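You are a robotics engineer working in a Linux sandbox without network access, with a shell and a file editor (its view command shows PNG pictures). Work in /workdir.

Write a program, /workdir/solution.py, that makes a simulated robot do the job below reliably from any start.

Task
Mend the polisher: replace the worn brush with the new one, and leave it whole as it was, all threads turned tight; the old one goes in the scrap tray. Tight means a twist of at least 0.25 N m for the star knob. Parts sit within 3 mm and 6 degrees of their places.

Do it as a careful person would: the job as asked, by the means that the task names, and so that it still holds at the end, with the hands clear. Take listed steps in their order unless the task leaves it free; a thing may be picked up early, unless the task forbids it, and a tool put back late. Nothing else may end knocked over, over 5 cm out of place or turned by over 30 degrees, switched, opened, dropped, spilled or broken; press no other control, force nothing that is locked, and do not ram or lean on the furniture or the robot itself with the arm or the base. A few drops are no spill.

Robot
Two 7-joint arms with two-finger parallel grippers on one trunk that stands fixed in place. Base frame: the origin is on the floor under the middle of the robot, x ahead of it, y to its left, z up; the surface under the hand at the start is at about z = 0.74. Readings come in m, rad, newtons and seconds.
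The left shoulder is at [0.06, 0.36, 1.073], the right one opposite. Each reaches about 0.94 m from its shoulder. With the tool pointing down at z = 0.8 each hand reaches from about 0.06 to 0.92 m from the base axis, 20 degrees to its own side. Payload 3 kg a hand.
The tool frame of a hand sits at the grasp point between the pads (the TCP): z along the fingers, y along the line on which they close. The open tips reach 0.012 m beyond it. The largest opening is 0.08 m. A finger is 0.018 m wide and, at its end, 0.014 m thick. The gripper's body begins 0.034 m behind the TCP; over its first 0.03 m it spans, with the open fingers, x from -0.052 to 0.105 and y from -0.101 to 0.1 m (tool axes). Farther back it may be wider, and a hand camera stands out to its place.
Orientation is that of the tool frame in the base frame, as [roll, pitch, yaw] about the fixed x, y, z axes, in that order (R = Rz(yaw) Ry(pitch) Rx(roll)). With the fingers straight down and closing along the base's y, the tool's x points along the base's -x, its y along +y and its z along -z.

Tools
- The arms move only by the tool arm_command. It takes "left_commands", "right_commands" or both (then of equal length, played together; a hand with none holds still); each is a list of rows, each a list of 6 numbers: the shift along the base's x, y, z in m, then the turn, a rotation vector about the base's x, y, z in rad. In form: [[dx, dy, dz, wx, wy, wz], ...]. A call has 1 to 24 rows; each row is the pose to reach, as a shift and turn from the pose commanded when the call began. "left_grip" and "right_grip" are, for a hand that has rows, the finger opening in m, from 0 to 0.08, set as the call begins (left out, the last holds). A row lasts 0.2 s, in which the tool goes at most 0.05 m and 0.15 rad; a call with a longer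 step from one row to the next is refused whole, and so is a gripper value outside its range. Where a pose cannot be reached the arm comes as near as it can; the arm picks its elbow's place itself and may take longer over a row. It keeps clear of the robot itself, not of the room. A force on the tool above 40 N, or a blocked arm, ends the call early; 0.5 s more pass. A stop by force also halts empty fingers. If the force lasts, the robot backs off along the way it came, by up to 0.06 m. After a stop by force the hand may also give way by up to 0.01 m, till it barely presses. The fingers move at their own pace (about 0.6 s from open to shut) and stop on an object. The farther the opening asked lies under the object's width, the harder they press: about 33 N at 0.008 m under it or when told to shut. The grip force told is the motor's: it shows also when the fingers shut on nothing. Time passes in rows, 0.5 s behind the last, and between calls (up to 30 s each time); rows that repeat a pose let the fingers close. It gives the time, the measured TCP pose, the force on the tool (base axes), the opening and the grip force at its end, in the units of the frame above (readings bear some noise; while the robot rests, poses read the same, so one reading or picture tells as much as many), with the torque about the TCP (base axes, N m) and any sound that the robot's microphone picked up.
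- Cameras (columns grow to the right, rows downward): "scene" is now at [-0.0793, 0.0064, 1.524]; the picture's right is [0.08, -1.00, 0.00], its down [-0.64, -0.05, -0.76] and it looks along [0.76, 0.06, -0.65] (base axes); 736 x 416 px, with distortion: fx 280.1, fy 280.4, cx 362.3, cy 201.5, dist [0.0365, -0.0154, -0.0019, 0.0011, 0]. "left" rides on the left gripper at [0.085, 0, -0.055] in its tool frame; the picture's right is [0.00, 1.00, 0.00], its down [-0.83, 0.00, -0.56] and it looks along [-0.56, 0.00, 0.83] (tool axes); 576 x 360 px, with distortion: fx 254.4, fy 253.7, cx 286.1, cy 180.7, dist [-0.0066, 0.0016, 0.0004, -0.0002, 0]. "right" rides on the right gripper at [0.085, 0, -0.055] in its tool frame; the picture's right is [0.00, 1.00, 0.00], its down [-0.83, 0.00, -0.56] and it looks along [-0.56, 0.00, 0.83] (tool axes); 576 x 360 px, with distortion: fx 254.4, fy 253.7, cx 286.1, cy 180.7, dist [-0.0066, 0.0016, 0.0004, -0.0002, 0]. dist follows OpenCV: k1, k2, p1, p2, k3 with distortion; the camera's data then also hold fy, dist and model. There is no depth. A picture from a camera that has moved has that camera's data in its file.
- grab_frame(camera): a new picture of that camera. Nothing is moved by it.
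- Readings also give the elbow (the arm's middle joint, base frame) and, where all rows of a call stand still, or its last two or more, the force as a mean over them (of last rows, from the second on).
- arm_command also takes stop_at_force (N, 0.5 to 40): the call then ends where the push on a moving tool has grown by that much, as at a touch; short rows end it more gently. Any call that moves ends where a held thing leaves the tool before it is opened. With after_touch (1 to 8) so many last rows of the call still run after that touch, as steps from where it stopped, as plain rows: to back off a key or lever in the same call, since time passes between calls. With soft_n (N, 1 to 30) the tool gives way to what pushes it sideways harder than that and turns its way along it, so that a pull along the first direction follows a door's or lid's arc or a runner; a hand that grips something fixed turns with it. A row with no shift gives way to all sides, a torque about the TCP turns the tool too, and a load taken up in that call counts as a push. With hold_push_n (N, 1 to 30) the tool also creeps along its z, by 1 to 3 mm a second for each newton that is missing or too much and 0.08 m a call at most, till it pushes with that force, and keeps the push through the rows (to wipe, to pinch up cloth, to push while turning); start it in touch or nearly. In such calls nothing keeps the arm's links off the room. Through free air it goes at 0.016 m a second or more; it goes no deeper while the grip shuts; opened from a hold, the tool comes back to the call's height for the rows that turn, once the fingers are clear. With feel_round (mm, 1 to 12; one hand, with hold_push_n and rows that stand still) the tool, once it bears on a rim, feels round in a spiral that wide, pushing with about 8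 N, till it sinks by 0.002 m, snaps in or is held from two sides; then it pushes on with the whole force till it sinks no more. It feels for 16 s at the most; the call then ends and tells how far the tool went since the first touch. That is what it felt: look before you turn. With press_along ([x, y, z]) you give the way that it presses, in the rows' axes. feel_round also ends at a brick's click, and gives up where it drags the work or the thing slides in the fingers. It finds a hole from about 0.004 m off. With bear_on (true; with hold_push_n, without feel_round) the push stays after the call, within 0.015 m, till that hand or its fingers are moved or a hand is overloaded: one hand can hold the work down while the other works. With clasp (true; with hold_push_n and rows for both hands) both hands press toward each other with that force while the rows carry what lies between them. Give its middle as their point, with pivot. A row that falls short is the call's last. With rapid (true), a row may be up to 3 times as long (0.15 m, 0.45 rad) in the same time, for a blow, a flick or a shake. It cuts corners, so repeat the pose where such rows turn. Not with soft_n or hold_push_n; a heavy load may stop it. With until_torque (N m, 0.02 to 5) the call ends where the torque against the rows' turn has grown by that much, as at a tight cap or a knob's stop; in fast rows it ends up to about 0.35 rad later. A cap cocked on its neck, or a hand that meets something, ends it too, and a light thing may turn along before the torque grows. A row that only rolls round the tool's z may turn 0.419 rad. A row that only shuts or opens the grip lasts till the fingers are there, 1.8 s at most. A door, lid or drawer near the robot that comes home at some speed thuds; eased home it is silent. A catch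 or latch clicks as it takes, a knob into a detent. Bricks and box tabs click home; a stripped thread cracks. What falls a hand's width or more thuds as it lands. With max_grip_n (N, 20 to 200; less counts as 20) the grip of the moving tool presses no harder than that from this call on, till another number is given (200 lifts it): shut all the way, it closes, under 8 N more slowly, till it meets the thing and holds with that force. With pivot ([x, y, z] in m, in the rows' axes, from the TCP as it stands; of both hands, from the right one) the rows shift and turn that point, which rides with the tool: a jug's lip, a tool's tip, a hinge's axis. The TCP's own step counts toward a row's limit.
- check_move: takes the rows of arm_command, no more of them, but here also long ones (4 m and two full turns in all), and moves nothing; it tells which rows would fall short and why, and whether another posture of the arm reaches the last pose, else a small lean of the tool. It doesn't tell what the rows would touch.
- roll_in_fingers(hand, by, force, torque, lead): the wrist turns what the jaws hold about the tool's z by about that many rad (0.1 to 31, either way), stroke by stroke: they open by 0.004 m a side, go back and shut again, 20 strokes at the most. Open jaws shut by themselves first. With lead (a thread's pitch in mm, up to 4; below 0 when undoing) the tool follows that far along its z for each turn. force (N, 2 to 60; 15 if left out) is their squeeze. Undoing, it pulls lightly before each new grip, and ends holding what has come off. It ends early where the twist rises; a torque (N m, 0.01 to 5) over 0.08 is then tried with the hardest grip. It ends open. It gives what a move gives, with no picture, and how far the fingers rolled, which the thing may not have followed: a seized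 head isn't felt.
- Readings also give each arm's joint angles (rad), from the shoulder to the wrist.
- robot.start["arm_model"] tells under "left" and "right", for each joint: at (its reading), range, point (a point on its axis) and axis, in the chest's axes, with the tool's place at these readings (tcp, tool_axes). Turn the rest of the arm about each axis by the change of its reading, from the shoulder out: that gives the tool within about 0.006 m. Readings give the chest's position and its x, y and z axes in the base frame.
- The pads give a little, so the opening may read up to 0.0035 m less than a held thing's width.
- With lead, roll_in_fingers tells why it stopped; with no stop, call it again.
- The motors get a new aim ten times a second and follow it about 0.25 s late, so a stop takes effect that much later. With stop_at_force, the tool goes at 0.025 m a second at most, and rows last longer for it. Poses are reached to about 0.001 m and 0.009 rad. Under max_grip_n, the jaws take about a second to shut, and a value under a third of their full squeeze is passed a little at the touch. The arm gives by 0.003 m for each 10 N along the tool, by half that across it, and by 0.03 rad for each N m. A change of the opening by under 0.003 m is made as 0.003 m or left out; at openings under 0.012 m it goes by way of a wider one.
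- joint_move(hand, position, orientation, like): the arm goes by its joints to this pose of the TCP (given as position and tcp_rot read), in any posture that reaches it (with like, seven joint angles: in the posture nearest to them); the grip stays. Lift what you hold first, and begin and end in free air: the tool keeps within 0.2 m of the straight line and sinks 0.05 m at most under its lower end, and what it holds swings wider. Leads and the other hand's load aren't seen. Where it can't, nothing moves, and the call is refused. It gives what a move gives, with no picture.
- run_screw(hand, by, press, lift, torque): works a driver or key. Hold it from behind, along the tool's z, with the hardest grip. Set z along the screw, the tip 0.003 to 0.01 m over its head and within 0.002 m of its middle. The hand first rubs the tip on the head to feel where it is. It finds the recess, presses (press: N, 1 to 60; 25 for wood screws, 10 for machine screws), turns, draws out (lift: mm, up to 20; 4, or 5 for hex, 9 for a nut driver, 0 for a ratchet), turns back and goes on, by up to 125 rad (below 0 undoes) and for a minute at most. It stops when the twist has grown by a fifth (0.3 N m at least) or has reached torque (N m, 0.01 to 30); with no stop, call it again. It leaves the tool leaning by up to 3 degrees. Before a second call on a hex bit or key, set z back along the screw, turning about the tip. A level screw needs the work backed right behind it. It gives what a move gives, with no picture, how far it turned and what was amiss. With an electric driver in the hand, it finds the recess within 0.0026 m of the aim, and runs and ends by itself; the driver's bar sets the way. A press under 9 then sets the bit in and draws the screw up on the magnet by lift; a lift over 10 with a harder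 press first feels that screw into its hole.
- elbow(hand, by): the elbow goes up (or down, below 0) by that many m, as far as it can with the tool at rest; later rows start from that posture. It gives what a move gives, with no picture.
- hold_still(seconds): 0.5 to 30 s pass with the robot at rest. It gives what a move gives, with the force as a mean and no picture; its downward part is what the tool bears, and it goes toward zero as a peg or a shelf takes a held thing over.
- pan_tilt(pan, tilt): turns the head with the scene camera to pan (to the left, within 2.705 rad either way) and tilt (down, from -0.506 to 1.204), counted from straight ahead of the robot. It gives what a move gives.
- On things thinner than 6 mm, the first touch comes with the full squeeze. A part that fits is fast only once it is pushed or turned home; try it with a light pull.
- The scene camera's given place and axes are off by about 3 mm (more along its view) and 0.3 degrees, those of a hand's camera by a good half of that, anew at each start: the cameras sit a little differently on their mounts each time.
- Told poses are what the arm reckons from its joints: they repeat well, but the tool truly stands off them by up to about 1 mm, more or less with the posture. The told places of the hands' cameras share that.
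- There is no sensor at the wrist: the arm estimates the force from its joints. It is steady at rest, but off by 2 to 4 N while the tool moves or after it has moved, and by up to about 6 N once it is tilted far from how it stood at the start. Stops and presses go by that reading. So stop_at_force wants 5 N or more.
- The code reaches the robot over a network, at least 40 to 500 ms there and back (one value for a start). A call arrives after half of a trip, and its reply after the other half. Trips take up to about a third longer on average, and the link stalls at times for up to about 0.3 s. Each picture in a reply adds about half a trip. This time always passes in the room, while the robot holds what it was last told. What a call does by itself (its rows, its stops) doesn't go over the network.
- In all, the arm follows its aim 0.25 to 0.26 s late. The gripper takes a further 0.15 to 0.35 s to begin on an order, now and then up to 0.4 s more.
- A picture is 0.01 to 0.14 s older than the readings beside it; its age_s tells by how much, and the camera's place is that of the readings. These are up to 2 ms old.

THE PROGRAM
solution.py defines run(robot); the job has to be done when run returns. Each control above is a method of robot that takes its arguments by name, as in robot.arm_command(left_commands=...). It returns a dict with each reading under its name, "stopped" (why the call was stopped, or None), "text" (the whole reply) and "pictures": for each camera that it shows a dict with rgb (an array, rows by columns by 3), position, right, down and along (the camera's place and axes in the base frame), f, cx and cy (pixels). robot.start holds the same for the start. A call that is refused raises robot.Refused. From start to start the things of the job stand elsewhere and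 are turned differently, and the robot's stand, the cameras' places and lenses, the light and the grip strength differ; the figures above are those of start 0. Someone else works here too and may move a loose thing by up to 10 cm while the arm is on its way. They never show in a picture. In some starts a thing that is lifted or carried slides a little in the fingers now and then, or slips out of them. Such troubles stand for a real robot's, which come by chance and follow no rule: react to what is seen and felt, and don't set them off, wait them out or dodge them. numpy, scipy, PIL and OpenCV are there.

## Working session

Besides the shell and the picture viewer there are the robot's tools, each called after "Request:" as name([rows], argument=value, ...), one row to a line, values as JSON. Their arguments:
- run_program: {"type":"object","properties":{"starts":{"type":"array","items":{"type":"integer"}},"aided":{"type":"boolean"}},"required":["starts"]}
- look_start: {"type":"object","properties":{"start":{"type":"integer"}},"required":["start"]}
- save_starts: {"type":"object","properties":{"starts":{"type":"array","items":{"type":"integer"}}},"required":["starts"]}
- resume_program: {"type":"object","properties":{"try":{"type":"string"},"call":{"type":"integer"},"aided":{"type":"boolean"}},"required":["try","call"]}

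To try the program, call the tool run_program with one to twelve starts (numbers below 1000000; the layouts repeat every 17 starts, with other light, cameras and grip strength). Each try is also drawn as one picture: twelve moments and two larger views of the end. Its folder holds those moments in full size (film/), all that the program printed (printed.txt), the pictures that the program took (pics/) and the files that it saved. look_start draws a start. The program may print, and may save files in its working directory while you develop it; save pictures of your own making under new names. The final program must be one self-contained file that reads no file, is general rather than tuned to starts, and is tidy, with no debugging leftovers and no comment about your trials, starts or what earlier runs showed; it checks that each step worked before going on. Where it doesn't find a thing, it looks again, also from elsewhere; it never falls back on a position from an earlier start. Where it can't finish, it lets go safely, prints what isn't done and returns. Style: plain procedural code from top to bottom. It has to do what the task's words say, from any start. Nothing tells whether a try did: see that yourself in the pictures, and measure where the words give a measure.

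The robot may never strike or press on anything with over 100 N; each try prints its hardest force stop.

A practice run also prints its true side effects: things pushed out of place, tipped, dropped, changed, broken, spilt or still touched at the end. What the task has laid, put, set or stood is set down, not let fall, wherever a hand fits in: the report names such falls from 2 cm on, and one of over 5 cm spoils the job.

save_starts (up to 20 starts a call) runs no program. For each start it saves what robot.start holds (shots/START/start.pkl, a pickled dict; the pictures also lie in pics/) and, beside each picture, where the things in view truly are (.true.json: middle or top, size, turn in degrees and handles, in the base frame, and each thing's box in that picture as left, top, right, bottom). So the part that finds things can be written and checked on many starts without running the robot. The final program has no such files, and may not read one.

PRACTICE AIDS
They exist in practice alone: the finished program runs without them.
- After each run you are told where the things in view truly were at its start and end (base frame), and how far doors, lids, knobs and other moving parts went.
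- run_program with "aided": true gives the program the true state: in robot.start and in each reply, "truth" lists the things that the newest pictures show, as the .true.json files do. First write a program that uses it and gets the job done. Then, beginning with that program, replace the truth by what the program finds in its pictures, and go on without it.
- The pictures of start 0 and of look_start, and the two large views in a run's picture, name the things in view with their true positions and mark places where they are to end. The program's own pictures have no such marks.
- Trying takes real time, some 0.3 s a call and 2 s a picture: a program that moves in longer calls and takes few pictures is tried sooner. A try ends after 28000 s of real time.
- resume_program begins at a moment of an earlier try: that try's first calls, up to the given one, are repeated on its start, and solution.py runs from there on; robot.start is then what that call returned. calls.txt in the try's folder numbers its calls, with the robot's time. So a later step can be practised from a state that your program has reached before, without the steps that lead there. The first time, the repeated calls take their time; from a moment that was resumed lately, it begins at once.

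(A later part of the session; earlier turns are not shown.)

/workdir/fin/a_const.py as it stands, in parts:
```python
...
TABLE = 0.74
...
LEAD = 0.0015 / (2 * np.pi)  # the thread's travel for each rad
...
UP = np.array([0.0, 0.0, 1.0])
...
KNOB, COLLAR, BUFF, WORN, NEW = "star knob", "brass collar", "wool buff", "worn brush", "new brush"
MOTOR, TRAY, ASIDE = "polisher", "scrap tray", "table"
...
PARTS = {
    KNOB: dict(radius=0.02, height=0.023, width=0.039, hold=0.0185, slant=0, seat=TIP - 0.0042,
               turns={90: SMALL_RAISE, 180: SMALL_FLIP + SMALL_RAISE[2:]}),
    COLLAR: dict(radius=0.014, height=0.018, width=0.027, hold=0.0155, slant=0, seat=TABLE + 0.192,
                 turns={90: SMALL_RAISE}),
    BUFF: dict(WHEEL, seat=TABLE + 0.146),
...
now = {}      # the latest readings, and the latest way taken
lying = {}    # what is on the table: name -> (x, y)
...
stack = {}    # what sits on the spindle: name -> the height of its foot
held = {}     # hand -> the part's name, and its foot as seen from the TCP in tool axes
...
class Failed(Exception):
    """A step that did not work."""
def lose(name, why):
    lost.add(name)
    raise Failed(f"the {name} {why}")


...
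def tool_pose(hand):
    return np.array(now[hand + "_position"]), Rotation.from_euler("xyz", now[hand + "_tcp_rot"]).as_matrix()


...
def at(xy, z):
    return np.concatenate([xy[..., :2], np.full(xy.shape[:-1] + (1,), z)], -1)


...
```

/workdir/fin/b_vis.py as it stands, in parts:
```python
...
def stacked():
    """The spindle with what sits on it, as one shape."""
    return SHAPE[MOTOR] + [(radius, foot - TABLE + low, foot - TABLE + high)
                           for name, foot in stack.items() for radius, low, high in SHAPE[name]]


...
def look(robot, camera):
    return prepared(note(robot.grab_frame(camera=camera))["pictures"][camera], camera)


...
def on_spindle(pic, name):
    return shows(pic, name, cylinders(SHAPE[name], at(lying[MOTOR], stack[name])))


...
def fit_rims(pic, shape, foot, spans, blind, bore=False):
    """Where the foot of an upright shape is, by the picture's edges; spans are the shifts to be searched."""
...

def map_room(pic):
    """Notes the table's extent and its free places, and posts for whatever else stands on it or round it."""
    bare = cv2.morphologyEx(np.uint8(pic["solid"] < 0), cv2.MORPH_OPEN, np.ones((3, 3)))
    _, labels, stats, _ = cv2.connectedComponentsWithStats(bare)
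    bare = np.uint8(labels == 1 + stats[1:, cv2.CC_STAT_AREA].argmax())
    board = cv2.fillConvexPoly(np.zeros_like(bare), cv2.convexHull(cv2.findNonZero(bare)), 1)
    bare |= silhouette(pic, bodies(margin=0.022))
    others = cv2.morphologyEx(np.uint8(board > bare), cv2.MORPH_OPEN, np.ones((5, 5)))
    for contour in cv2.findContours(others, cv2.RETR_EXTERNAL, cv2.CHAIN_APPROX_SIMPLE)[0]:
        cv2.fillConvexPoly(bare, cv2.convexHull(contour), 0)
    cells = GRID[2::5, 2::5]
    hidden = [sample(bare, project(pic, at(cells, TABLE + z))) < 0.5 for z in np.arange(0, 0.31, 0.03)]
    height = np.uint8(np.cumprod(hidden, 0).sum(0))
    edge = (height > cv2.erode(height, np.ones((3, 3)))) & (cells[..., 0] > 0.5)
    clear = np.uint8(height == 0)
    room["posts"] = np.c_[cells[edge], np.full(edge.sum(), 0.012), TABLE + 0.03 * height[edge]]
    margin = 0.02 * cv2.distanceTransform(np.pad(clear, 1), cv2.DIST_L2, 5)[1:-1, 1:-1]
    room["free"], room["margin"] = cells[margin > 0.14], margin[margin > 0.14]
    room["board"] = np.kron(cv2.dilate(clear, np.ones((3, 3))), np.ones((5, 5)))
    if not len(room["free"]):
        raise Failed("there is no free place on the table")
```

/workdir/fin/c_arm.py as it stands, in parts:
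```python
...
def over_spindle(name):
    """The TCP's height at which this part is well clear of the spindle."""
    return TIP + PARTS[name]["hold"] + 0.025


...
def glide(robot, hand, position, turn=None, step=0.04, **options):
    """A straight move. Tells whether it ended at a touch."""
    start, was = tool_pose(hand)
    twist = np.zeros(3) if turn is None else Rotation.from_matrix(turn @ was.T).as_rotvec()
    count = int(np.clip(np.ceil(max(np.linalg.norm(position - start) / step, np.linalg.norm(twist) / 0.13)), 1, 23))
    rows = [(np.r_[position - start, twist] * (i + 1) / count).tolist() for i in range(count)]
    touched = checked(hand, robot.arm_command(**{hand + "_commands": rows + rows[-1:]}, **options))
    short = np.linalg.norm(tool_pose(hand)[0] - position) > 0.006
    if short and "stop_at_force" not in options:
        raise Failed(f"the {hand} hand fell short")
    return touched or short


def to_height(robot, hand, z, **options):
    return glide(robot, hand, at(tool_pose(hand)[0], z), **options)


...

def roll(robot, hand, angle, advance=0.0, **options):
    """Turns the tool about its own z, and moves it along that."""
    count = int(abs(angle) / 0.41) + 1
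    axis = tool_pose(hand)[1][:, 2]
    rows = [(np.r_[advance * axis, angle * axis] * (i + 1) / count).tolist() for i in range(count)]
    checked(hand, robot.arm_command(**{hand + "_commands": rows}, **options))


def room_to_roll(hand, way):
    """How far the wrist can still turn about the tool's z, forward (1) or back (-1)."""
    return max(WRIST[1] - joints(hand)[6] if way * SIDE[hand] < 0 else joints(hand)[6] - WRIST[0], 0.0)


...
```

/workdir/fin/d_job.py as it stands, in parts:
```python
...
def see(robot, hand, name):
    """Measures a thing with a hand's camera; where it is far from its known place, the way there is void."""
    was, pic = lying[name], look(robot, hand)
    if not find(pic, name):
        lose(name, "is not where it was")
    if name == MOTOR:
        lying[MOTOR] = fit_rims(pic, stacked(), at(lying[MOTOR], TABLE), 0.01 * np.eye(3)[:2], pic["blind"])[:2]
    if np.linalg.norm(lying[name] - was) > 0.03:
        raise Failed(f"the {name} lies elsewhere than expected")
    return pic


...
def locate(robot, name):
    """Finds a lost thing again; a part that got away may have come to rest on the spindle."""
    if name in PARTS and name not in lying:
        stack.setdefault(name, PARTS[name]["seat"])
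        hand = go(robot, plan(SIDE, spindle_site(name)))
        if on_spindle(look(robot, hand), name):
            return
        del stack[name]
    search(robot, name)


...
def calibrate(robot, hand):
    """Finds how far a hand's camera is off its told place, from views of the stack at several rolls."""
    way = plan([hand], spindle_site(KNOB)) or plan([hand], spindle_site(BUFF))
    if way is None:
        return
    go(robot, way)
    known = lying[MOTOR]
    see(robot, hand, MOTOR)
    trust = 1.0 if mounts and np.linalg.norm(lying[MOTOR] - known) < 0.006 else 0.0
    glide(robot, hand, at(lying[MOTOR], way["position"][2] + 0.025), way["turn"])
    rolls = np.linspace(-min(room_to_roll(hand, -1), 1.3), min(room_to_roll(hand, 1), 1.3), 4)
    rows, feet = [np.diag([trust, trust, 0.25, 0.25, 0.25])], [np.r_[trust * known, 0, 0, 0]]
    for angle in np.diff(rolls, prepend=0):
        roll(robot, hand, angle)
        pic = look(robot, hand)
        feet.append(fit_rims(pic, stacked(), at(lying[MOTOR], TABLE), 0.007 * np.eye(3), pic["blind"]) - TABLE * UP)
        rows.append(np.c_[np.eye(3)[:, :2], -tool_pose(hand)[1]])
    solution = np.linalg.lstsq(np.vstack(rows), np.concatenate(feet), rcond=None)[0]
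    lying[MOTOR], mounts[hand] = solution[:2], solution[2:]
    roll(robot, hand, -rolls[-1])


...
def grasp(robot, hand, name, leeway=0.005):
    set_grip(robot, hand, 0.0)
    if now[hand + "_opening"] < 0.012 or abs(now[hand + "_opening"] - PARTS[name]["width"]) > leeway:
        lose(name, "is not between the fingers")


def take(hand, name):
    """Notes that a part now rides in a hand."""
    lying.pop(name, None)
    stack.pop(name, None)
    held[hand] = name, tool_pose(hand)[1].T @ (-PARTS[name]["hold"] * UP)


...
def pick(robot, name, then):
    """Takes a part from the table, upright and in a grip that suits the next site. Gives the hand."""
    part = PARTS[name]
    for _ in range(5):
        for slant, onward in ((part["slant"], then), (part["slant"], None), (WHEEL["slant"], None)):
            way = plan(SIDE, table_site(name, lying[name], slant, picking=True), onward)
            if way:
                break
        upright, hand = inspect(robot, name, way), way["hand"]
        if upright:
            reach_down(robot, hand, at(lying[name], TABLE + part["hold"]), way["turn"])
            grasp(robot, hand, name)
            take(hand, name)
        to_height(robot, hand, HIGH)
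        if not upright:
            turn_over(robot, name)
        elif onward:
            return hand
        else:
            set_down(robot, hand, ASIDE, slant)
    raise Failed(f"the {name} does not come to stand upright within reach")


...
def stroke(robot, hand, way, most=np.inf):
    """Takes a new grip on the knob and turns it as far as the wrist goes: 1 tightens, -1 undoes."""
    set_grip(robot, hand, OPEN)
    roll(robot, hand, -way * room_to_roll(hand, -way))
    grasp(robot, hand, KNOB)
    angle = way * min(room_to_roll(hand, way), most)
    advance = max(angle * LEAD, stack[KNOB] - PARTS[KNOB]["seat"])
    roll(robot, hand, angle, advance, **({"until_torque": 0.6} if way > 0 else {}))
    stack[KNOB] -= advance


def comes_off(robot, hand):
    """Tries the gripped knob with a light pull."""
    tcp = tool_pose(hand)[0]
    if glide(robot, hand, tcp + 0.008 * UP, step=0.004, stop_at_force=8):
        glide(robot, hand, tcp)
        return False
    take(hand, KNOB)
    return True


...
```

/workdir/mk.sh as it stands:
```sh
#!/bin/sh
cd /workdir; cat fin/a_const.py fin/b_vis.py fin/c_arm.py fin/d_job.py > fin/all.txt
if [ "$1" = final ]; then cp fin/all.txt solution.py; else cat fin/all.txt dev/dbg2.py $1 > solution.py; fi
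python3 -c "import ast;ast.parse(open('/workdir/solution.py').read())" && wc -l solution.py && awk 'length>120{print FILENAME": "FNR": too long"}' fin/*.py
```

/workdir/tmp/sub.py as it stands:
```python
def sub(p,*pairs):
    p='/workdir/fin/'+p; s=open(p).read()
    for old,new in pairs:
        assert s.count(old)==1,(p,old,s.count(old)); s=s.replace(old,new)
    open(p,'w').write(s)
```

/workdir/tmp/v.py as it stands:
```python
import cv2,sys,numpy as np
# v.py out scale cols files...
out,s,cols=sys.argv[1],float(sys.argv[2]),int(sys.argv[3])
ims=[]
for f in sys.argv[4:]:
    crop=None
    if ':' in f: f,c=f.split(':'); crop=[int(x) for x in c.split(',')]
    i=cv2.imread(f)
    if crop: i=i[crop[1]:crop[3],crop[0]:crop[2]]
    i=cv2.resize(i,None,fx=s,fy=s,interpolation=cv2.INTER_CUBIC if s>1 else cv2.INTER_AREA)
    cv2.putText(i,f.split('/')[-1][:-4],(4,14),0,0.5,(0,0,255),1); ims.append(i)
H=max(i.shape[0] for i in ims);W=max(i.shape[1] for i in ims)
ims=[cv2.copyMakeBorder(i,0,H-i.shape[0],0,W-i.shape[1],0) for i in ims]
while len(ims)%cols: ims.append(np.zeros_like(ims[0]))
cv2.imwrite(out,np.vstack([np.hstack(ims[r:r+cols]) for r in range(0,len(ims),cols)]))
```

```bash
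cd /workdir; cp -r fin tmp/fin_019; cat tmp/sub.py; cat > tmp/p1.py <<'E'
exec(open('/workdir/tmp/sub.py').read())
sub('c_arm.py',
('''def roll(robot, hand, angle, advance=0.0, **options):
    """Turns the tool about its own z, and moves it along that."""
    count = int(abs(angle) / 0.41) + 1
    axis = tool_pose(hand)[1][:, 2]
''','''def roll(robot, hand, angle, advance=0.0, axis=-UP, **options):
    """Turns the tool about the axis along which it points, and moves it along that."""
    count = int(abs(angle) / 0.41) + 1
'''),
('''    short = np.linalg.norm(tool_pose(hand)[0] - position) > 0.006
    if short and "stop_at_force" not in options:
        raise Failed(f"the {hand} hand fell short")
    return touched or short
''','''    short = np.linalg.norm(tool_pose(hand)[0] - position)
    if short > 0.01 and "stop_at_force" not in options:
        raise Failed(f"the {hand} hand fell short")
    return touched or short > 0.006
'''))
sub('b_vis.py',
('''def map_room(pic):''','''def measure_spindle(pic):
    lying[MOTOR] = fit_rims(pic, stacked(), at(lying[MOTOR], TABLE), 0.01 * np.eye(3)[:2], pic["blind"])[:2]


def map_room(pic):'''))
sub('d_job.py',
('''        lying[MOTOR] = fit_rims(pic, stacked(), at(lying[MOTOR], TABLE), 0.01 * np.eye(3)[:2], pic["blind"])[:2]
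''','''        measure_spindle(pic)
'''),
('''        if on_spindle(look(robot, hand), name):''','''        if on_spindle(see(robot, hand, MOTOR), name):'''),
('''        roll(robot, hand, angle)
''','''        roll(robot, hand, angle, axis=way["turn"][:, 2])
'''),
('''    roll(robot, hand, -rolls[-1])''','''    roll(robot, hand, -rolls[-1], axis=way["turn"][:, 2])'''),
('''    roll(robot, hand, -way * room_to_roll(hand, -way))
    grasp(robot, hand, KNOB)
    angle = way * min(room_to_roll(hand, way), most)
    advance = max(angle * LEAD, stack[KNOB] - PARTS[KNOB]["seat"])
''','''    roll(robot, hand, -way * room_to_roll(hand, -way))
    measure_spindle(look(robot, hand))
    grip = at(lying[MOTOR], stack[KNOB] + PARTS[KNOB]["hold"])
    if np.linalg.norm(grip - tool_pose(hand)[0]) > 0.0018:
        glide(robot, hand, grip)
    grasp(robot, hand, KNOB)
    angle = way * min(room_to_roll(hand, way), most)
    advance = max(angle * LEAD, stack[KNOB] - PARTS[KNOB]["seat"])
    if way < 0 and stack[KNOB] > PARTS[KNOB]["seat"] - 0.002:
        roll(robot, hand, 0.0, -0.002)  # the knob leaves the end of its thread only under a light pull
'''),
('''    tcp = tool_pose(hand)[0]
    if glide(robot, hand, tcp + 0.008 * UP, step=0.004, stop_at_force=8):
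        glide(robot, hand, tcp)
        return False
    take(hand, KNOB)
    return True
''','''    height = stack[KNOB] + PARTS[KNOB]["hold"]
    to_height(robot, hand, height + 0.01, step=0.002, stop_at_force=8)
    if tool_pose(hand)[0][2] > height + 0.006:
        return True
    to_height(robot, hand, height)
    return False
'''),
('''    else:
        grasp(robot, hand, name)
        take(hand, name)
    to_height(robot, hand, over_spindle(name), step=0.012)
''','''    else:
        grasp(robot, hand, name)
    height, load = tool_pose(hand)[0][2], now[hand + "_force"][2]
    to_height(robot, hand, height + 0.02, step=0.01)
    if now[hand + "_force"][2] < load - 16:
        to_height(robot, hand, height, step=0.005)
        raise Failed(f"the {name} takes the polisher along")
    take(hand, name)
    to_height(robot, hand, over_spindle(name), step=0.012)
'''))
E
python3 tmp/p1.py; ./mk.sh; for s in 217 219 220 222; do echo == $s; grep -v "polisher at\|went\|guard 6\|grasped" runs/019_start$s/log.txt | grep -B6 -A14 "DROP wool\|DROP new" | tail -40 | cut -c1-170; done
```

```text
def sub(p,*pairs):
    p='/workdir/fin/'+p; s=open(p).read()
    for old,new in pairs:
        assert s.count(old)==1,(p,old,s.count(old)); s=s.replace(old,new)
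    open(p,'w').write(s)
1082 solution.py
== 217
 178.9    brass collar at [0.5592, 0.298] [0.0, 0.0] err [0.2, -0.0] true tilt 0
 178.9  move ['wool buff', 'table']
 178.9   take_off ['wool buff']
 185.6     look 020_right_-straddle-see_on_spindle-see
 192.7    guard 12 free [0.6208, 0.0878, 0.9286] F [-3.3, 1.0, 1.1] op 0.06 aim [0.6216, 0.0883, 0.929]
 197.4   set_down ['right', 'table', 48]
 200.6     text DROP wool buff u 0.76 [0.581, -0.141, 1.031] from motor 0.233
 203.7      !! checked Failed('the wool buff slipped from the fingers')
 203.7  let_go []
 205.0  locate ['wool buff']
 207.0   look 021_right_locate
 207.0   search ['wool buff']
 209.8    look 022_scene_locate-search
 209.8   wool buff at [0.5884, -0.15] [0.0, 0.0] err [16.4, -2.0] true tilt 25
 209.8  move ['wool buff', 'table']
 209.8  move ['worn brush', 'scrap tray']
 209.8   take_off ['worn brush']
 214.8     look 023_right_-straddle-see_on_spindle-see
 223.7    guard 12 free [0.6218, 0.0875, 0.8828] F [-2.6, 1.5, 1.3] op 0.0595 aim [0.6216, 0.0878, 0.883]
 228.9   set_down ['right', 'scrap tray', 48]
 232.2     look 024_right_set_down-see
== 219
 265.9    brass collar at [0.5589, -0.2018] [0.0, 0.0] err [0.9, 0.2] true tilt 0
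 265.9  move ['wool buff', 'table']
 265.9   take_off ['wool buff']
 270.0     look 025_right_-straddle-see_on_spindle-see
 277.1    guard 12 free [0.771, -0.1586, 0.9285] F [1.1, 1.6, -0.6] op 0.0604 aim [0.7706, -0.1588, 0.929]
 281.6   set_down ['right', 'table', 48]
 284.2     text DROP wool buff u 0.25 [0.749, -0.238, 1.031] from motor 0.082
 286.9      !! checked Failed('the wool buff slipped from the fingers')
 286.9  let_go []
 288.4  locate ['wool buff']
 290.3   look 026_right_locate
 290.3   search ['wool buff']
 292.9    look 027_scene_locate-search
 292.9    outline wool buff [1.287, -0.25] [-10.0, 90.0] 0.08
 292.9    outline wool buff [1.27, -0.342] [353.0, 90.0] 0.13
 292.9    outline wool buff [1.198, -0.804] [331.0, 146.0] -0.06
 292.9    look 028_left_locate-search
 292.9    outline wool buff [1.05, 0.169] [339.0, 90.0] 0.27
 292.9    outline wool buff [0.998, -0.129] [0.0, 0.0] 0.74
 292.9   wool buff at [0.9982, -0.1294] [0.0, 0.0] err [278.2, 171.6] true tilt 158
 292.9  move ['wool buff', 'table']
== 220
 173.0     look 019_right_-straddle-see_on_spindle-see
 179.7    guard 12 free [0.7179, -0.1869, 0.9293] F [1.5, -1.9, -0.4] op 0.0601 aim [0.7175, -0.1863, 0.929]
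 183.6   set_down ['right', 'table', 48]
 183.6     text DROP wool buff u 0.00 [0.718, -0.187, 1.031] from motor 0.001
 186.6      !! checked Failed('the wool buff slipped from the fingers')
 186.6  let_go []
 188.0  locate ['wool buff']
 189.9   look 020_right_locate
 189.9  move ['wool buff', 'table']
 189.9   take_off ['wool buff']
 192.4     look 021_right_-straddle-see_on_spindle-see
 199.3    guard 12 free [0.7169, -0.1872, 0.9295] F [-0.5, -1.9, 0.3] op 0.0603 aim [0.7172, -0.1872, 0.929]
 203.2   set_down ['right', 'table', 48]
 220.9     look 022_right_set_down-see
 220.9    wool buff at [0.5577, 0.0977] [0.0, 0.0] err [-0.3, -0.3] true tilt 0
 220.9  move ['worn brush', 'scrap tray']
 220.9   take_off ['worn brush']
 224.0     look 023_right_-straddle-see_on_spindle-see
--
 264.5     new brush at [0.7886, -0.0007] [0.0, 0.0] err [-1.4, -0.7] true tilt 0
 266.3      look 028_left_pick-inspect-see
 266.3     new brush at [0.7893, -0.0] [0.0, 0.0] err [-0.7, -0.0] true tilt 0
 266.3    two views: new brush at [0.7886, -0.0007] [0.0, 0.0] err [-1.4, -0.7] true tilt 0
 272.5    guard 12 free [0.7885, -0.0013, 0.7829] F [-0.5, 0.4, -0.2] op 0.0599 aim [0.7886, -0.0007, 0.783]
 276.1   put_on ['left']
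 277.8     text DROP new brush u 0.59 [0.674, -0.102, 1.031] from motor 0.096
 280.5      !! checked Failed('the new brush slipped from the fingers')
 280.5  let_go []
 281.9  locate ['new brush']
 287.6   look 029_right_locate
 287.6   search ['new brush']
 289.9    look 030_scene_locate-search
 289.9   new brush at [0.6871, -0.0939] [0.0, 0.0] err [16.1, -3.9] true tilt 16
 289.9  move ['new brush', 'polisher']
 289.9   pick ['new brush']
 294.2      look 031_right_pick-inspect-see
 294.2     new brush at [0.6752, -0.0886] [0.0, 0.0] err [4.2, 1.4] true tilt 16
 295.9      look 032_right_pick-inspect-see
 295.9     new brush at [0.6772, -0.0906] [0.0, 0.0] err [6.2, -0.6] true tilt 16
 298.5      look 033_right_pick-inspect-see
== 222
 198.1     look 022_right_-straddle-see_on_spindle-see
 206.0    guard 12 free [0.6681, -0.0504, 0.9296] F [0.4, -1.2, 0.2] op 0.0602 aim [0.6688, -0.0511, 0.929]
 210.1   set_down ['right', 'table', 48]
 211.7     text DROP wool buff u 0.11 [0.646, -0.052, 1.031] from motor 0.022
 214.8      !! checked Failed('the wool buff slipped from the fingers')
 214.8  let_go []
 216.3  locate ['wool buff']
 218.3   look 023_right_locate
 218.3   search ['wool buff']
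 222.0    look 024_scene_locate-search
 222.0   wool buff at [0.5837, -0.058] [0.0, 0.0] err [11.7, -4.0] true tilt 179
 222.0  move ['wool buff', 'table']
 222.0  move ['worn brush', 'scrap tray']
 222.0   take_off ['worn brush']
 227.2     look 025_right_-straddle-see_on_spindle-see
 237.1    guard 12 free [0.6682, -0.0504, 0.8823] F [1.5, -1.5, -1.4] op 0.0602 aim [0.6687, -0.0509, 0.883]
 242.4   set_down ['right', 'scrap tray', 48]
 245.9     text DROP worn brush u 0.85 [0.655, -0.172, 1.032] from motor 0.122
--
 302.1     new brush at [0.7006, 0.1446] [0.0, 0.0] err [-0.4, -0.4] true tilt 0
 304.4      look 035_left_pick-inspect-see
 304.4     new brush at [0.7006, 0.1446] [0.0, 0.0] err [-0.4, -0.4] true tilt 0
 304.4    two views: new brush at [0.7006, 0.1446] [0.0, 0.0] err [-0.4, -0.4] true tilt 0
 310.6    guard 12 free [0.7004, 0.1441, 0.7828] F [0.6, -0.9, 0.3] op 0.0602 aim [0.7006, 0.1446, 0.783]
 314.3   put_on ['left']
 316.1     text DROP new brush u 0.82 [0.564, -0.024, 1.03] from motor 0.108
 318.9      !! checked Failed('the new brush slipped from the fingers')
 318.9  let_go []
 320.4  locate ['new brush']
 322.1   look 036_left_locate
 322.1   search ['new brush']
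 325.2    look 037_scene_locate-search
 325.2   new brush at [0.4845, 0.0926] [0.0, 0.0] err [6.5, 2.6] true tilt 145
 325.2  move ['new brush', 'polisher']
 325.2   pick ['new brush']
 330.0      look 038_right_pick-inspect-see
 330.0     new brush at [0.4693, 0.0999] [0.0, 0.0] err [-8.7, 9.9] true tilt 145
 332.1      look 039_right_pick-inspect-see
 332.1     new brush at [0.4785, 0.0893] [-41.0, 146.0] err [0.5, -0.7] true tilt 145
 334.6      look 040_right_pick-inspect-see
```

```bash
cd /workdir; cat > tmp/p2.py <<'E'
exec(open('/workdir/tmp/sub.py').read())
sub('d_job.py',
('''    height, load = tool_pose(hand)[0][2], now[hand + "_force"][2]
''','''    take(hand, name)
    height, load = tool_pose(hand)[0][2], now[hand + "_force"][2]
'''),
('''        raise Failed(f"the {name} takes the polisher along")
    take(hand, name)
''','''        lose(held.pop(hand)[0], "takes the polisher along")
'''))
E
python3 tmp/p2.py; ./mk.sh; for s in 217 219 220 222; do echo == $s; grep "!!\|two views\|turn_over" runs/019_start$s/log.txt | tail -14 | cut -c1-150; ls runs/019_start$s/*.png | tail -3; done
```

```text
1082 solution.py
== 217
 385.7    turn_over ['wool buff']
 385.7      !! go Failed('no hand can reach the place')
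 402.0    two views: wool buff at [0.5811, -0.1467] [4.0, 146.0] err [9.1, 1.3] true tilt 25
 404.2    turn_over ['wool buff']
 404.2      !! go Failed('no hand can reach the place')
 420.3    two views: wool buff at [0.5818, -0.1467] [361.0, 146.0] err [9.8, 1.3] true tilt 25
 422.7    turn_over ['wool buff']
 422.7      !! go Failed('no hand can reach the place')
 436.5    two views: wool buff at [0.5805, -0.1473] [5.0, 146.0] err [8.5, 0.7] true tilt 25
 438.9    turn_over ['wool buff']
 438.9      !! go Failed('no hand can reach the place')
 452.4    two views: wool buff at [0.5811, -0.146] [5.0, 146.0] err [9.1, 2.0] true tilt 25
 454.7    turn_over ['wool buff']
 454.7      !! go Failed('no hand can reach the place')
runs/019_start217/059_right_pick-inspect-see.png
runs/019_start217/060_right_pick-inspect-see.png
runs/019_start217/film.png
== 219
 175.6      !! checked Failed('the star knob slipped from the fingers')
 194.0     !! checked Failed('stopped in row 11 (right hand): the held thing left the tool; the commanded pose is now the measured one')
 286.9      !! checked Failed('the wool buff slipped from the fingers')
 339.6    two views: new brush at [0.7985, 0.054] [0.0, 0.0] err [0.5, 1.0] true tilt 0
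 367.3      !! go Failed('no hand can reach the place')
 367.3      !! go Failed('no hand can reach the place')
 367.3      !! go Failed('no hand can reach the place')
 367.3      !! go Failed('no hand can reach the place')
 367.3      !! go Failed('no hand can reach the place')
 367.3      !! go Failed('no hand can reach the place')
 367.3      !! go Failed('no hand can reach the place')
 367.3      !! go Failed('no hand can reach the place')
 367.3      !! go Failed('no hand can reach the place')
 367.3      !! go Failed('no hand can reach the place')
runs/019_start219/035_right_put_on-see.png
runs/019_start219/036_right_put_on-see_on_spindle-see.png
runs/019_start219/film.png
== 220
 359.1    two views: new brush at [0.6713, -0.0886] [0.0, 0.0] err [0.3, 0.4] true tilt 16
 364.3    !! pick Failed('the left hand met something on its way down')
 385.1    two views: new brush at [0.6719, -0.0926] [299.0, 146.0] err [1.9, -3.6] true tilt 16
 387.1    turn_over ['new brush']
 387.1      !! go Failed('no hand can reach the place')
 401.8    two views: new brush at [0.6719, -0.0939] [290.0, 146.0] err [1.9, -4.9] true tilt 16
 403.8    turn_over ['new brush']
 403.8      !! go Failed('no hand can reach the place')
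 416.0    two views: new brush at [0.668, -0.0912] [0.0, 0.0] err [-2.0, -2.2] true tilt 16
 421.2    !! pick Failed('the left hand met something on its way down')
 443.3    two views: new brush at [0.6713, -0.0873] [0.0, 0.0] err [1.3, 0.7] true tilt 16
 448.5    !! pick Failed('the right hand met something on its way down')
 470.0    two views: new brush at [0.6653, -0.084] [0.0, 0.0] err [-0.7, -1.0] true tilt 14
 475.8    !! pick Failed('the left hand met something on its way down')
runs/019_start220/056_left_pick-inspect-see.png
runs/019_start220/057_left_pick-inspect-see.png
runs/019_start220/film.png
== 222
 492.1      !! go Failed('no hand can reach the place')
 505.5    two views: wool buff at [0.5573, -0.0415] [-52.0, 146.0] err [0.3, 0.5] true tilt 146
 508.0    turn_over ['wool buff']
 508.0      !! go Failed('no hand can reach the place')
 523.1    two views: wool buff at [0.5566, -0.0422] [308.0, 146.0] err [-0.4, -0.2] true tilt 146
 525.6    turn_over ['wool buff']
 525.6      !! go Failed('no hand can reach the place')
 540.6    two views: wool buff at [0.5573, -0.0415] [307.0, 146.0] err [0.3, 0.5] true tilt 146
 543.1    turn_over ['wool buff']
 543.1      !! go Failed('no hand can reach the place')
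 552.7       !! swing Failed('there is no clear way for the left hand')
 562.1    two views: wool buff at [0.5566, -0.0415] [307.0, 146.0] err [-0.4, 0.5] true tilt 146
 564.6    turn_over ['wool buff']
 564.6      !! go Failed('no hand can reach the place')
runs/019_start222/072_left_pick-inspect-see.png
runs/019_start222/073_left_pick-inspect-see.png
runs/019_start222/film.png
```

Request:
run_program(starts=[221,219,218,212], aided=true)

```text
start 221: the program ran to its end; ended at 533 s after 279 calls; force stops 0; side effects: none; picture: runs/024_start221/film.png
truly, at the start (base frame, m): upright shoe polisher middle [0.716, -0.001, 0.851], turned -71.0 degrees; new brush middle [0.731, 0.28, 0.763], turned 139.0 degrees; wool buff middle [0.716, -0.001, 0.909], turned -71.0 degrees; brass collar middle [0.716, -0.001, 0.941], turned -71.0 degrees; star knob middle [0.716, -0.001, 0.961], turned -71.0 degrees; worn brush middle [0.716, -0.001, 0.863], turned -71.0 degrees; shine scrap top [0.838, -0.29, 0.744], turned -67.0 degrees
truly, at the end (base frame, m): upright shoe polisher middle [0.716, -0.001, 0.851], turned -71.0 degrees; new brush middle [0.717, -0.001, 0.863], turned 125.0 degrees; wool buff middle [0.716, 0.0, 0.909], turned -14.0 degrees; brass collar middle [0.716, 0.0, 0.941], turned -87.0 degrees; star knob middle [0.716, -0.001, 0.961], turned 31.0 degrees; worn brush middle [0.839, -0.285, 0.767], turned -98.0 degrees; shine scrap top [0.838, -0.29, 0.744], turned -67.0 degrees
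Done: the new brush is on, the knob is tight and the worn brush lies in the scrap tray.

start 219: the program ran to its end; ended at 528 s after 291 calls; force stops 0; side effects: none; picture: runs/024_start219/film.png
truly, at the start (base frame, m): upright shoe polisher middle [0.774, -0.163, 0.851], turned -39.0 degrees; new brush middle [0.798, 0.053, 0.763], turned 86.0 degrees; wool buff middle [0.774, -0.163, 0.909], turned -39.0 degrees; brass collar middle [0.774, -0.163, 0.941], turned -39.0 degrees; star knob middle [0.774, -0.163, 0.961], turned -39.0 degrees; worn brush middle [0.774, -0.163, 0.863], turned -39.0 degrees; shine scrap top [0.716, -0.401, 0.744], turned -129.0 degrees
truly, at the end (base frame, m): upright shoe polisher middle [0.774, -0.163, 0.851], turned -40.0 degrees; new brush middle [0.774, -0.163, 0.863], turned 40.0 degrees; wool buff middle [0.774, -0.163, 0.909], turned -53.0 degrees; brass collar middle [0.774, -0.163, 0.941], turned -39.0 degrees; star knob middle [0.774, -0.163, 0.961], turned -21.0 degrees; worn brush middle [0.717, -0.401, 0.767], turned -60.0 degrees; shine scrap top [0.716, -0.401, 0.744], turned -129.0 degrees
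Trouble: the star knob slipped from the fingers.
Done: the new brush is on, the knob is tight and the worn brush lies in the scrap tray.

start 218: the program ran to its end; ended at 600 s after 290 calls; force stops 0; side effects: none; picture: runs/024_start218/film.png
truly, at the start (base frame, m): upright shoe polisher middle [0.738, -0.112, 0.851], turned -114.0 degrees; new brush middle [0.726, 0.077, 0.763], turned -153.0 degrees; wool buff middle [0.738, -0.112, 0.909], turned -114.0 degrees; brass collar middle [0.738, -0.112, 0.941], turned -114.0 degrees; star knob middle [0.738, -0.112, 0.961], turned -114.0 degrees; worn brush middle [0.738, -0.112, 0.863], turned -114.0 degrees; shine scrap top [0.67, -0.307, 0.744], turned -90.0 degrees; scrap tray middle [0.67, -0.307, 0.755], turned -90.0 degrees
truly, at the end (base frame, m): upright shoe polisher middle [0.738, -0.113, 0.851], turned -114.0 degrees; new brush middle [0.739, -0.113, 0.863], turned -153.0 degrees; wool buff middle [0.738, -0.113, 0.909], turned -134.0 degrees; brass collar middle [0.738, -0.113, 0.941], turned -109.0 degrees; star knob middle [0.738, -0.113, 0.961], turned -24.0 degrees; worn brush middle [0.671, -0.307, 0.767], turned -115.0 degrees; shine scrap top [0.67, -0.307, 0.744], turned -90.0 degrees
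Trouble: the star knob is not between the fingers.
Done: the new brush is on, the knob is tight and the worn brush lies in the scrap tray.

start 212: the program ran to its end; ended at 506 s after 277 calls; force stops 0; side effects: none; picture: runs/024_start212/film.png
truly, at the start (base frame, m): upright shoe polisher middle [0.714, -0.037, 0.851], turned -122.0 degrees; new brush middle [0.646, 0.195, 0.763], turned 1.0 degrees; wool buff middle [0.714, -0.037, 0.909], turned -122.0 degrees; brass collar middle [0.714, -0.037, 0.941], turned -122.0 degrees; star knob middle [0.714, -0.037, 0.961], turned -122.0 degrees; worn brush middle [0.714, -0.037, 0.863], turned -122.0 degrees; shine scrap top [0.926, -0.259, 0.744], turned -49.0 degrees
truly, at the end (base frame, m): upright shoe polisher middle [0.714, -0.036, 0.851], turned -123.0 degrees; new brush middle [0.714, -0.036, 0.863], turned 1.0 degrees; wool buff middle [0.714, -0.036, 0.909], turned -124.0 degrees; brass collar middle [0.714, -0.036, 0.941], turned -137.0 degrees; star knob middle [0.714, -0.036, 0.961], turned -26.0 degrees; worn brush middle [0.915, -0.259, 0.767], turned -154.0 degrees; shine scrap top [0.926, -0.259, 0.744], turned -49.0 degrees
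Done: the new brush is on, the knob is tight and the worn brush lies in the scrap tray.
```

```bash
cd /workdir; grep -v " look " runs/024_start218/log.txt | grep -B14 -A22 '!!' | cut -c1-170; echo; grep -v " look " runs/024_start221/log.txt | grep -A16 "take_off..'star" | cut -c1-170;  grep -v " look " runs/024_start219/log.txt | grep -B5 -A14 '!!' | cut -c1-170
```

```text
 393.1    went right 180 [0.3, 0.6, 0.0, 1.4, -0.0, 1.2, 0.4]
 393.1    polisher at [0.7385, -0.1129] [-24.0, 0.0] err [0.5, 0.1] true tilt 0
 393.1    hang [0.1, 0.1, -0.6] true [-1.7, 0.1, 0.9]
 398.8    guard 12 free [0.7389, -0.113, 0.9678] F [2.9, 0.8, 0.0] op 0.0269 aim [0.7384, -0.1131, 0.9671]
 401.1    guard 10 free [0.7382, -0.1131, 0.9466] F [-2.6, -0.2, 7.7] op 0.0264 aim [0.7389, -0.113, 0.9421]
 404.9    polisher at [0.7387, -0.1129] [-25.0, 0.0] err [0.7, 0.1] true tilt 0
 404.9  move ['star knob', 'polisher']
 404.9   pick ['star knob']
 410.2     went right 210 [0.4, 0.5, 0.2, 1.7, -0.1, 1.0, 0.2]
 410.2     star knob at [0.5592, -0.0023] [0.0, 0.0] err [-0.8, -1.3] true tilt 0
 412.8     star knob at [0.5589, -0.002] [0.0, 0.0] err [-1.1, -1.0] true tilt 0
 415.6     star knob at [0.5589, -0.0014] [0.0, 0.0] err [-1.1, -0.4] true tilt 0
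 415.6    two views: star knob at [0.5589, -0.002] [0.0, 0.0] err [-1.1, -1.0] true tilt 0
 421.0    guard 12 free [0.558, -0.002, 0.7581] F [-0.6, -0.2, 0.6] op 0.06 aim [0.5589, -0.002, 0.7585]
 422.8     !! grasp Failed('the star knob is not between the fingers')
 422.8  let_go []
 436.4   guard 25 free [0.5586, -0.0016, 1.0307] F [-0.2, 0.4, -0.4] op 0.0596 aim [0.5584, -0.0019, 1.031]
 436.4  locate ['star knob']
 436.4   search ['star knob']
 438.9    outline star knob [0.588, -0.002] [93.0, 90.0] 0.0
 438.9   star knob at [0.5049, 0.0546] [292.0, 90.0] err [0.9, 9.6] true tilt 0
 438.9  move ['star knob', 'polisher']
 438.9   pick ['star knob']
 445.2     went right 210 [0.3, 0.5, 0.4, 1.7, -0.2, 1.0, 0.3]
 445.2     star knob at [0.5043, 0.0438] [0.0, 0.0] err [0.3, -1.2] true tilt 0
 447.9     star knob at [0.5034, 0.0444] [0.0, 0.0] err [-0.6, -0.6] true tilt 0
 450.6     star knob at [0.504, 0.045] [0.0, 0.0] err [0.0, 0.0] true tilt 0
 450.6    two views: star knob at [0.5037, 0.0447] [0.0, 0.0] err [-0.3, -0.3] true tilt 0
 456.0    guard 12 free [0.5033, 0.0446, 0.7588] F [-1.7, -0.2, -0.2] op 0.0596 aim [0.5037, 0.0447, 0.7585]
 457.9    grasped [0.5034, 0.0446, 0.7585] F [-2.0, -0.4, 0.3] op 0.0392
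 460.1   put_on ['right']
 463.9    went right 180 [0.2, 0.6, 0.2, 1.4, -0.1, 1.2, 0.4]
 463.9    polisher at [0.7384, -0.1129] [-25.0, 0.0] err [0.4, 0.1] true tilt 0
 463.9    hang [-0.0, 1.1, 0.2] true [-0.2, 0.8, -0.4]
 469.4    guard 12 touch [0.7378, -0.113, 0.9775] F [-0.3, -0.2, 0.5] op 0.039 aim [0.7385, -0.114, 0.9693]
 472.3    polisher at [0.7389, -0.1127] [-25.0, 0.0] err [0.9, 0.3] true tilt 0
 472.3   tighten []

  35.8   take_off ['star knob']
  38.6    went right 210 [0.4, 0.7, 0.1, 1.2, -0.1, 1.3, 0.0]
  38.6    polisher at [0.7165, -0.0005] [109.0, 0.0] err [0.5, 0.5] true tilt 0
  42.5    guard 12 free [0.7168, -0.0004, 0.9681] F [-0.3, -1.9, 0.9] op 0.06 aim [0.7165, -0.0005, 0.9685]
  46.9    grasped [0.716, -0.0009, 0.9682] F [-3.4, -2.8, -0.1] op 0.0386
  57.8    grasped [0.7173, -0.002, 0.9695] F [0.6, -0.1, 0.5] op 0.0391
  67.8    grasped [0.7175, -0.0024, 0.9713] F [-0.5, 0.1, -0.8] op 0.0386
  77.7    grasped [0.7177, -0.0023, 0.9721] F [1.2, -0.4, 0.6] op 0.039
  87.2    grasped [0.7173, -0.0021, 0.973] F [1.0, 1.3, 1.1] op 0.0386
  96.7    grasped [0.7175, -0.0025, 0.9749] F [-1.1, -0.4, -0.4] op 0.039
 106.6    grasped [0.7173, -0.002, 0.9754] F [1.7, 0.3, 0.2] op 0.0388
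 116.3    grasped [0.7176, -0.0024, 0.9768] F [-1.0, 0.6, 0.9] op 0.0388
 121.5    guard 8 touch [0.7152, -0.0013, 0.9781] F [-3.6, -1.8, -0.8] op 0.0388 aim [0.7156, -0.0012, 0.987]
 129.6    grasped [0.7173, -0.0023, 0.9776] F [-0.5, -0.4, 1.3] op 0.039
 134.8    guard 8 free [0.7172, -0.0024, 0.9852] F [-0.4, -0.2, -1.4] op 0.039 aim [0.7165, -0.0015, 0.9873]
 137.2   set_down ['right', 'table', 0]
 141.4    went right 345 [0.0, 0.1, 0.3, 2.2, -0.0, 0.9, -2.5]
 107.5    grasped [0.7737, -0.163, 0.9754] F [-2.3, -0.2, 0.3] op 0.0393
 116.9    grasped [0.7741, -0.1636, 0.9766] F [-0.1, -0.3, 0.8] op 0.0386
 122.2    guard 8 touch [0.773, -0.163, 0.9778] F [-1.8, 1.5, 0.6] op 0.0386 aim [0.773, -0.163, 0.987]
 129.7    grasped [0.774, -0.1634, 0.9776] F [-0.3, 1.4, 0.1] op 0.0389
 135.2    guard 8 free [0.7737, -0.1634, 0.9878] F [-0.7, -0.4, 0.4] op 0.0389 aim [0.7736, -0.1633, 0.9873]
 136.7      !! checked Failed('the star knob slipped from the fingers')
 136.7  let_go []
 138.3  locate ['star knob']
 140.3   went right 0 [0.1, 0.7, 0.3, 1.2, -0.2, 1.2, -2.8]
 140.3   polisher at [0.7735, -0.1627] [52.0, 0.0] err [-0.5, 0.3] true tilt 0
 140.3  move ['star knob', 'table']
 140.3   take_off ['star knob']
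 146.4    went right 225 [0.3, 0.7, -0.0, 1.2, 0.0, 1.2, -0.5]
 146.4    polisher at [0.7744, -0.1626] [50.0, 0.0] err [0.4, 0.4] true tilt 0
 149.9    guard 12 free [0.7743, -0.1624, 0.9766] F [-1.1, 0.0, 1.2] op 0.0601 aim [0.7744, -0.1626, 0.9773]
 154.6    grasped [0.7739, -0.1627, 0.9765] F [-1.7, -0.8, -0.1] op 0.0396
 160.4    guard 8 free [0.7746, -0.163, 0.9871] F [-0.4, 0.3, 0.2] op 0.0396 aim [0.7746, -0.1628, 0.9873]
 162.7   set_down ['right', 'table', 0]
 166.3    went right 15 [0.2, 0.3, 0.3, 2.0, -0.1, 0.9, -2.8]
 172.8    guard 6 touch [0.6188, -0.0222, 0.7581] F [-0.1, 1.1, 1.1] op 0.0396 aim [0.6188, -0.0219, 0.745]
```

```bash
cd /workdir; python3 tmp/v.py tmp/a.png 1 3 runs/019_start217/059_right*.png runs/019_start217/060_right*.png runs/019_start220/056_left*.png runs/019_start222/072_left*.png runs/019_start219/028_left*.png runs/019_start219/026_right*.png
```

```text
(no output)
```

View /workdir/tmp/a.png

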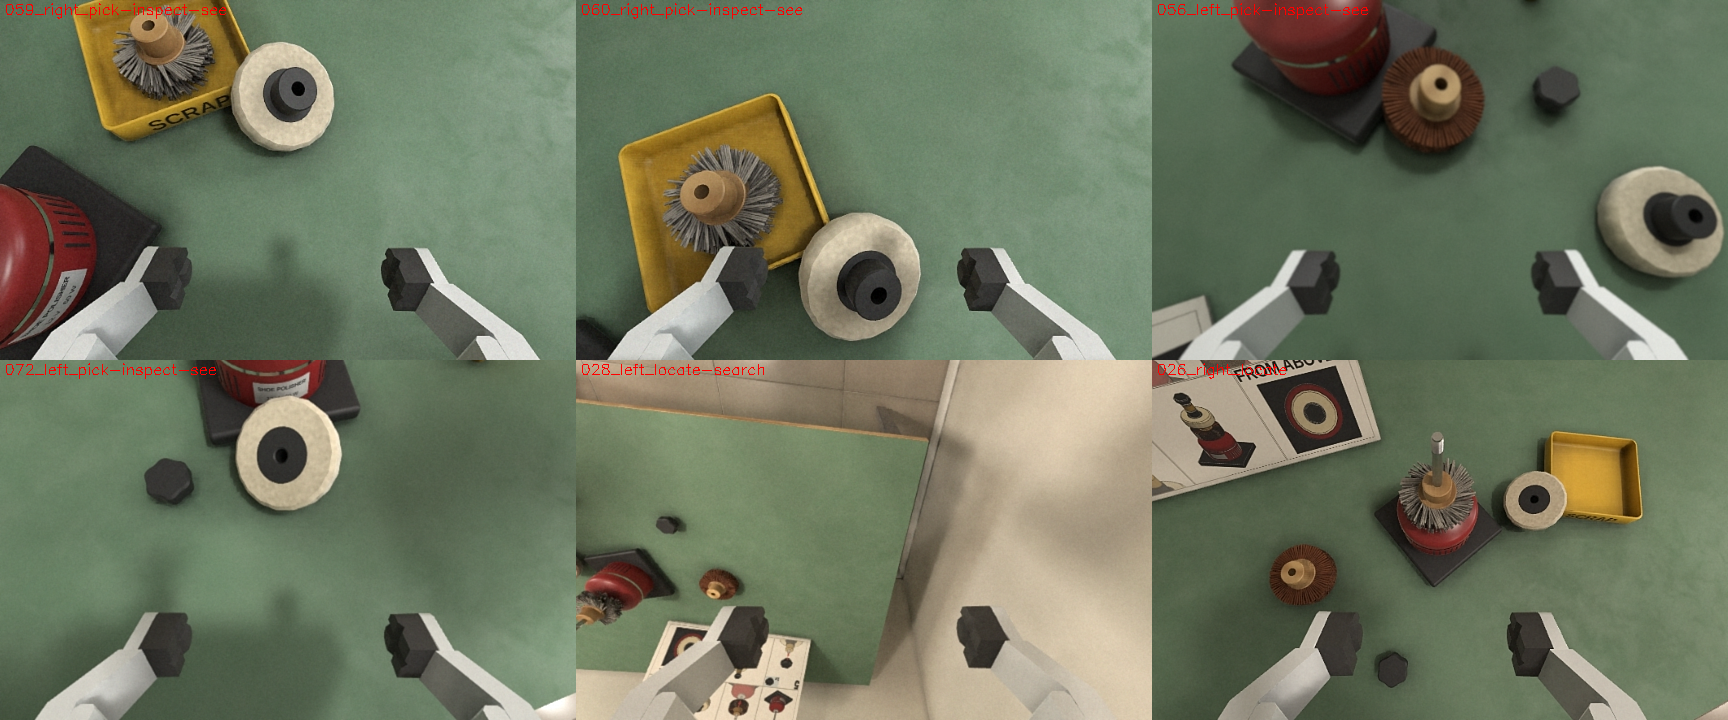

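```bash
cd /workdir; ./mk.sh final; cp solution.py tmp/final_v1.py
```

```text
1023 solution.py
```

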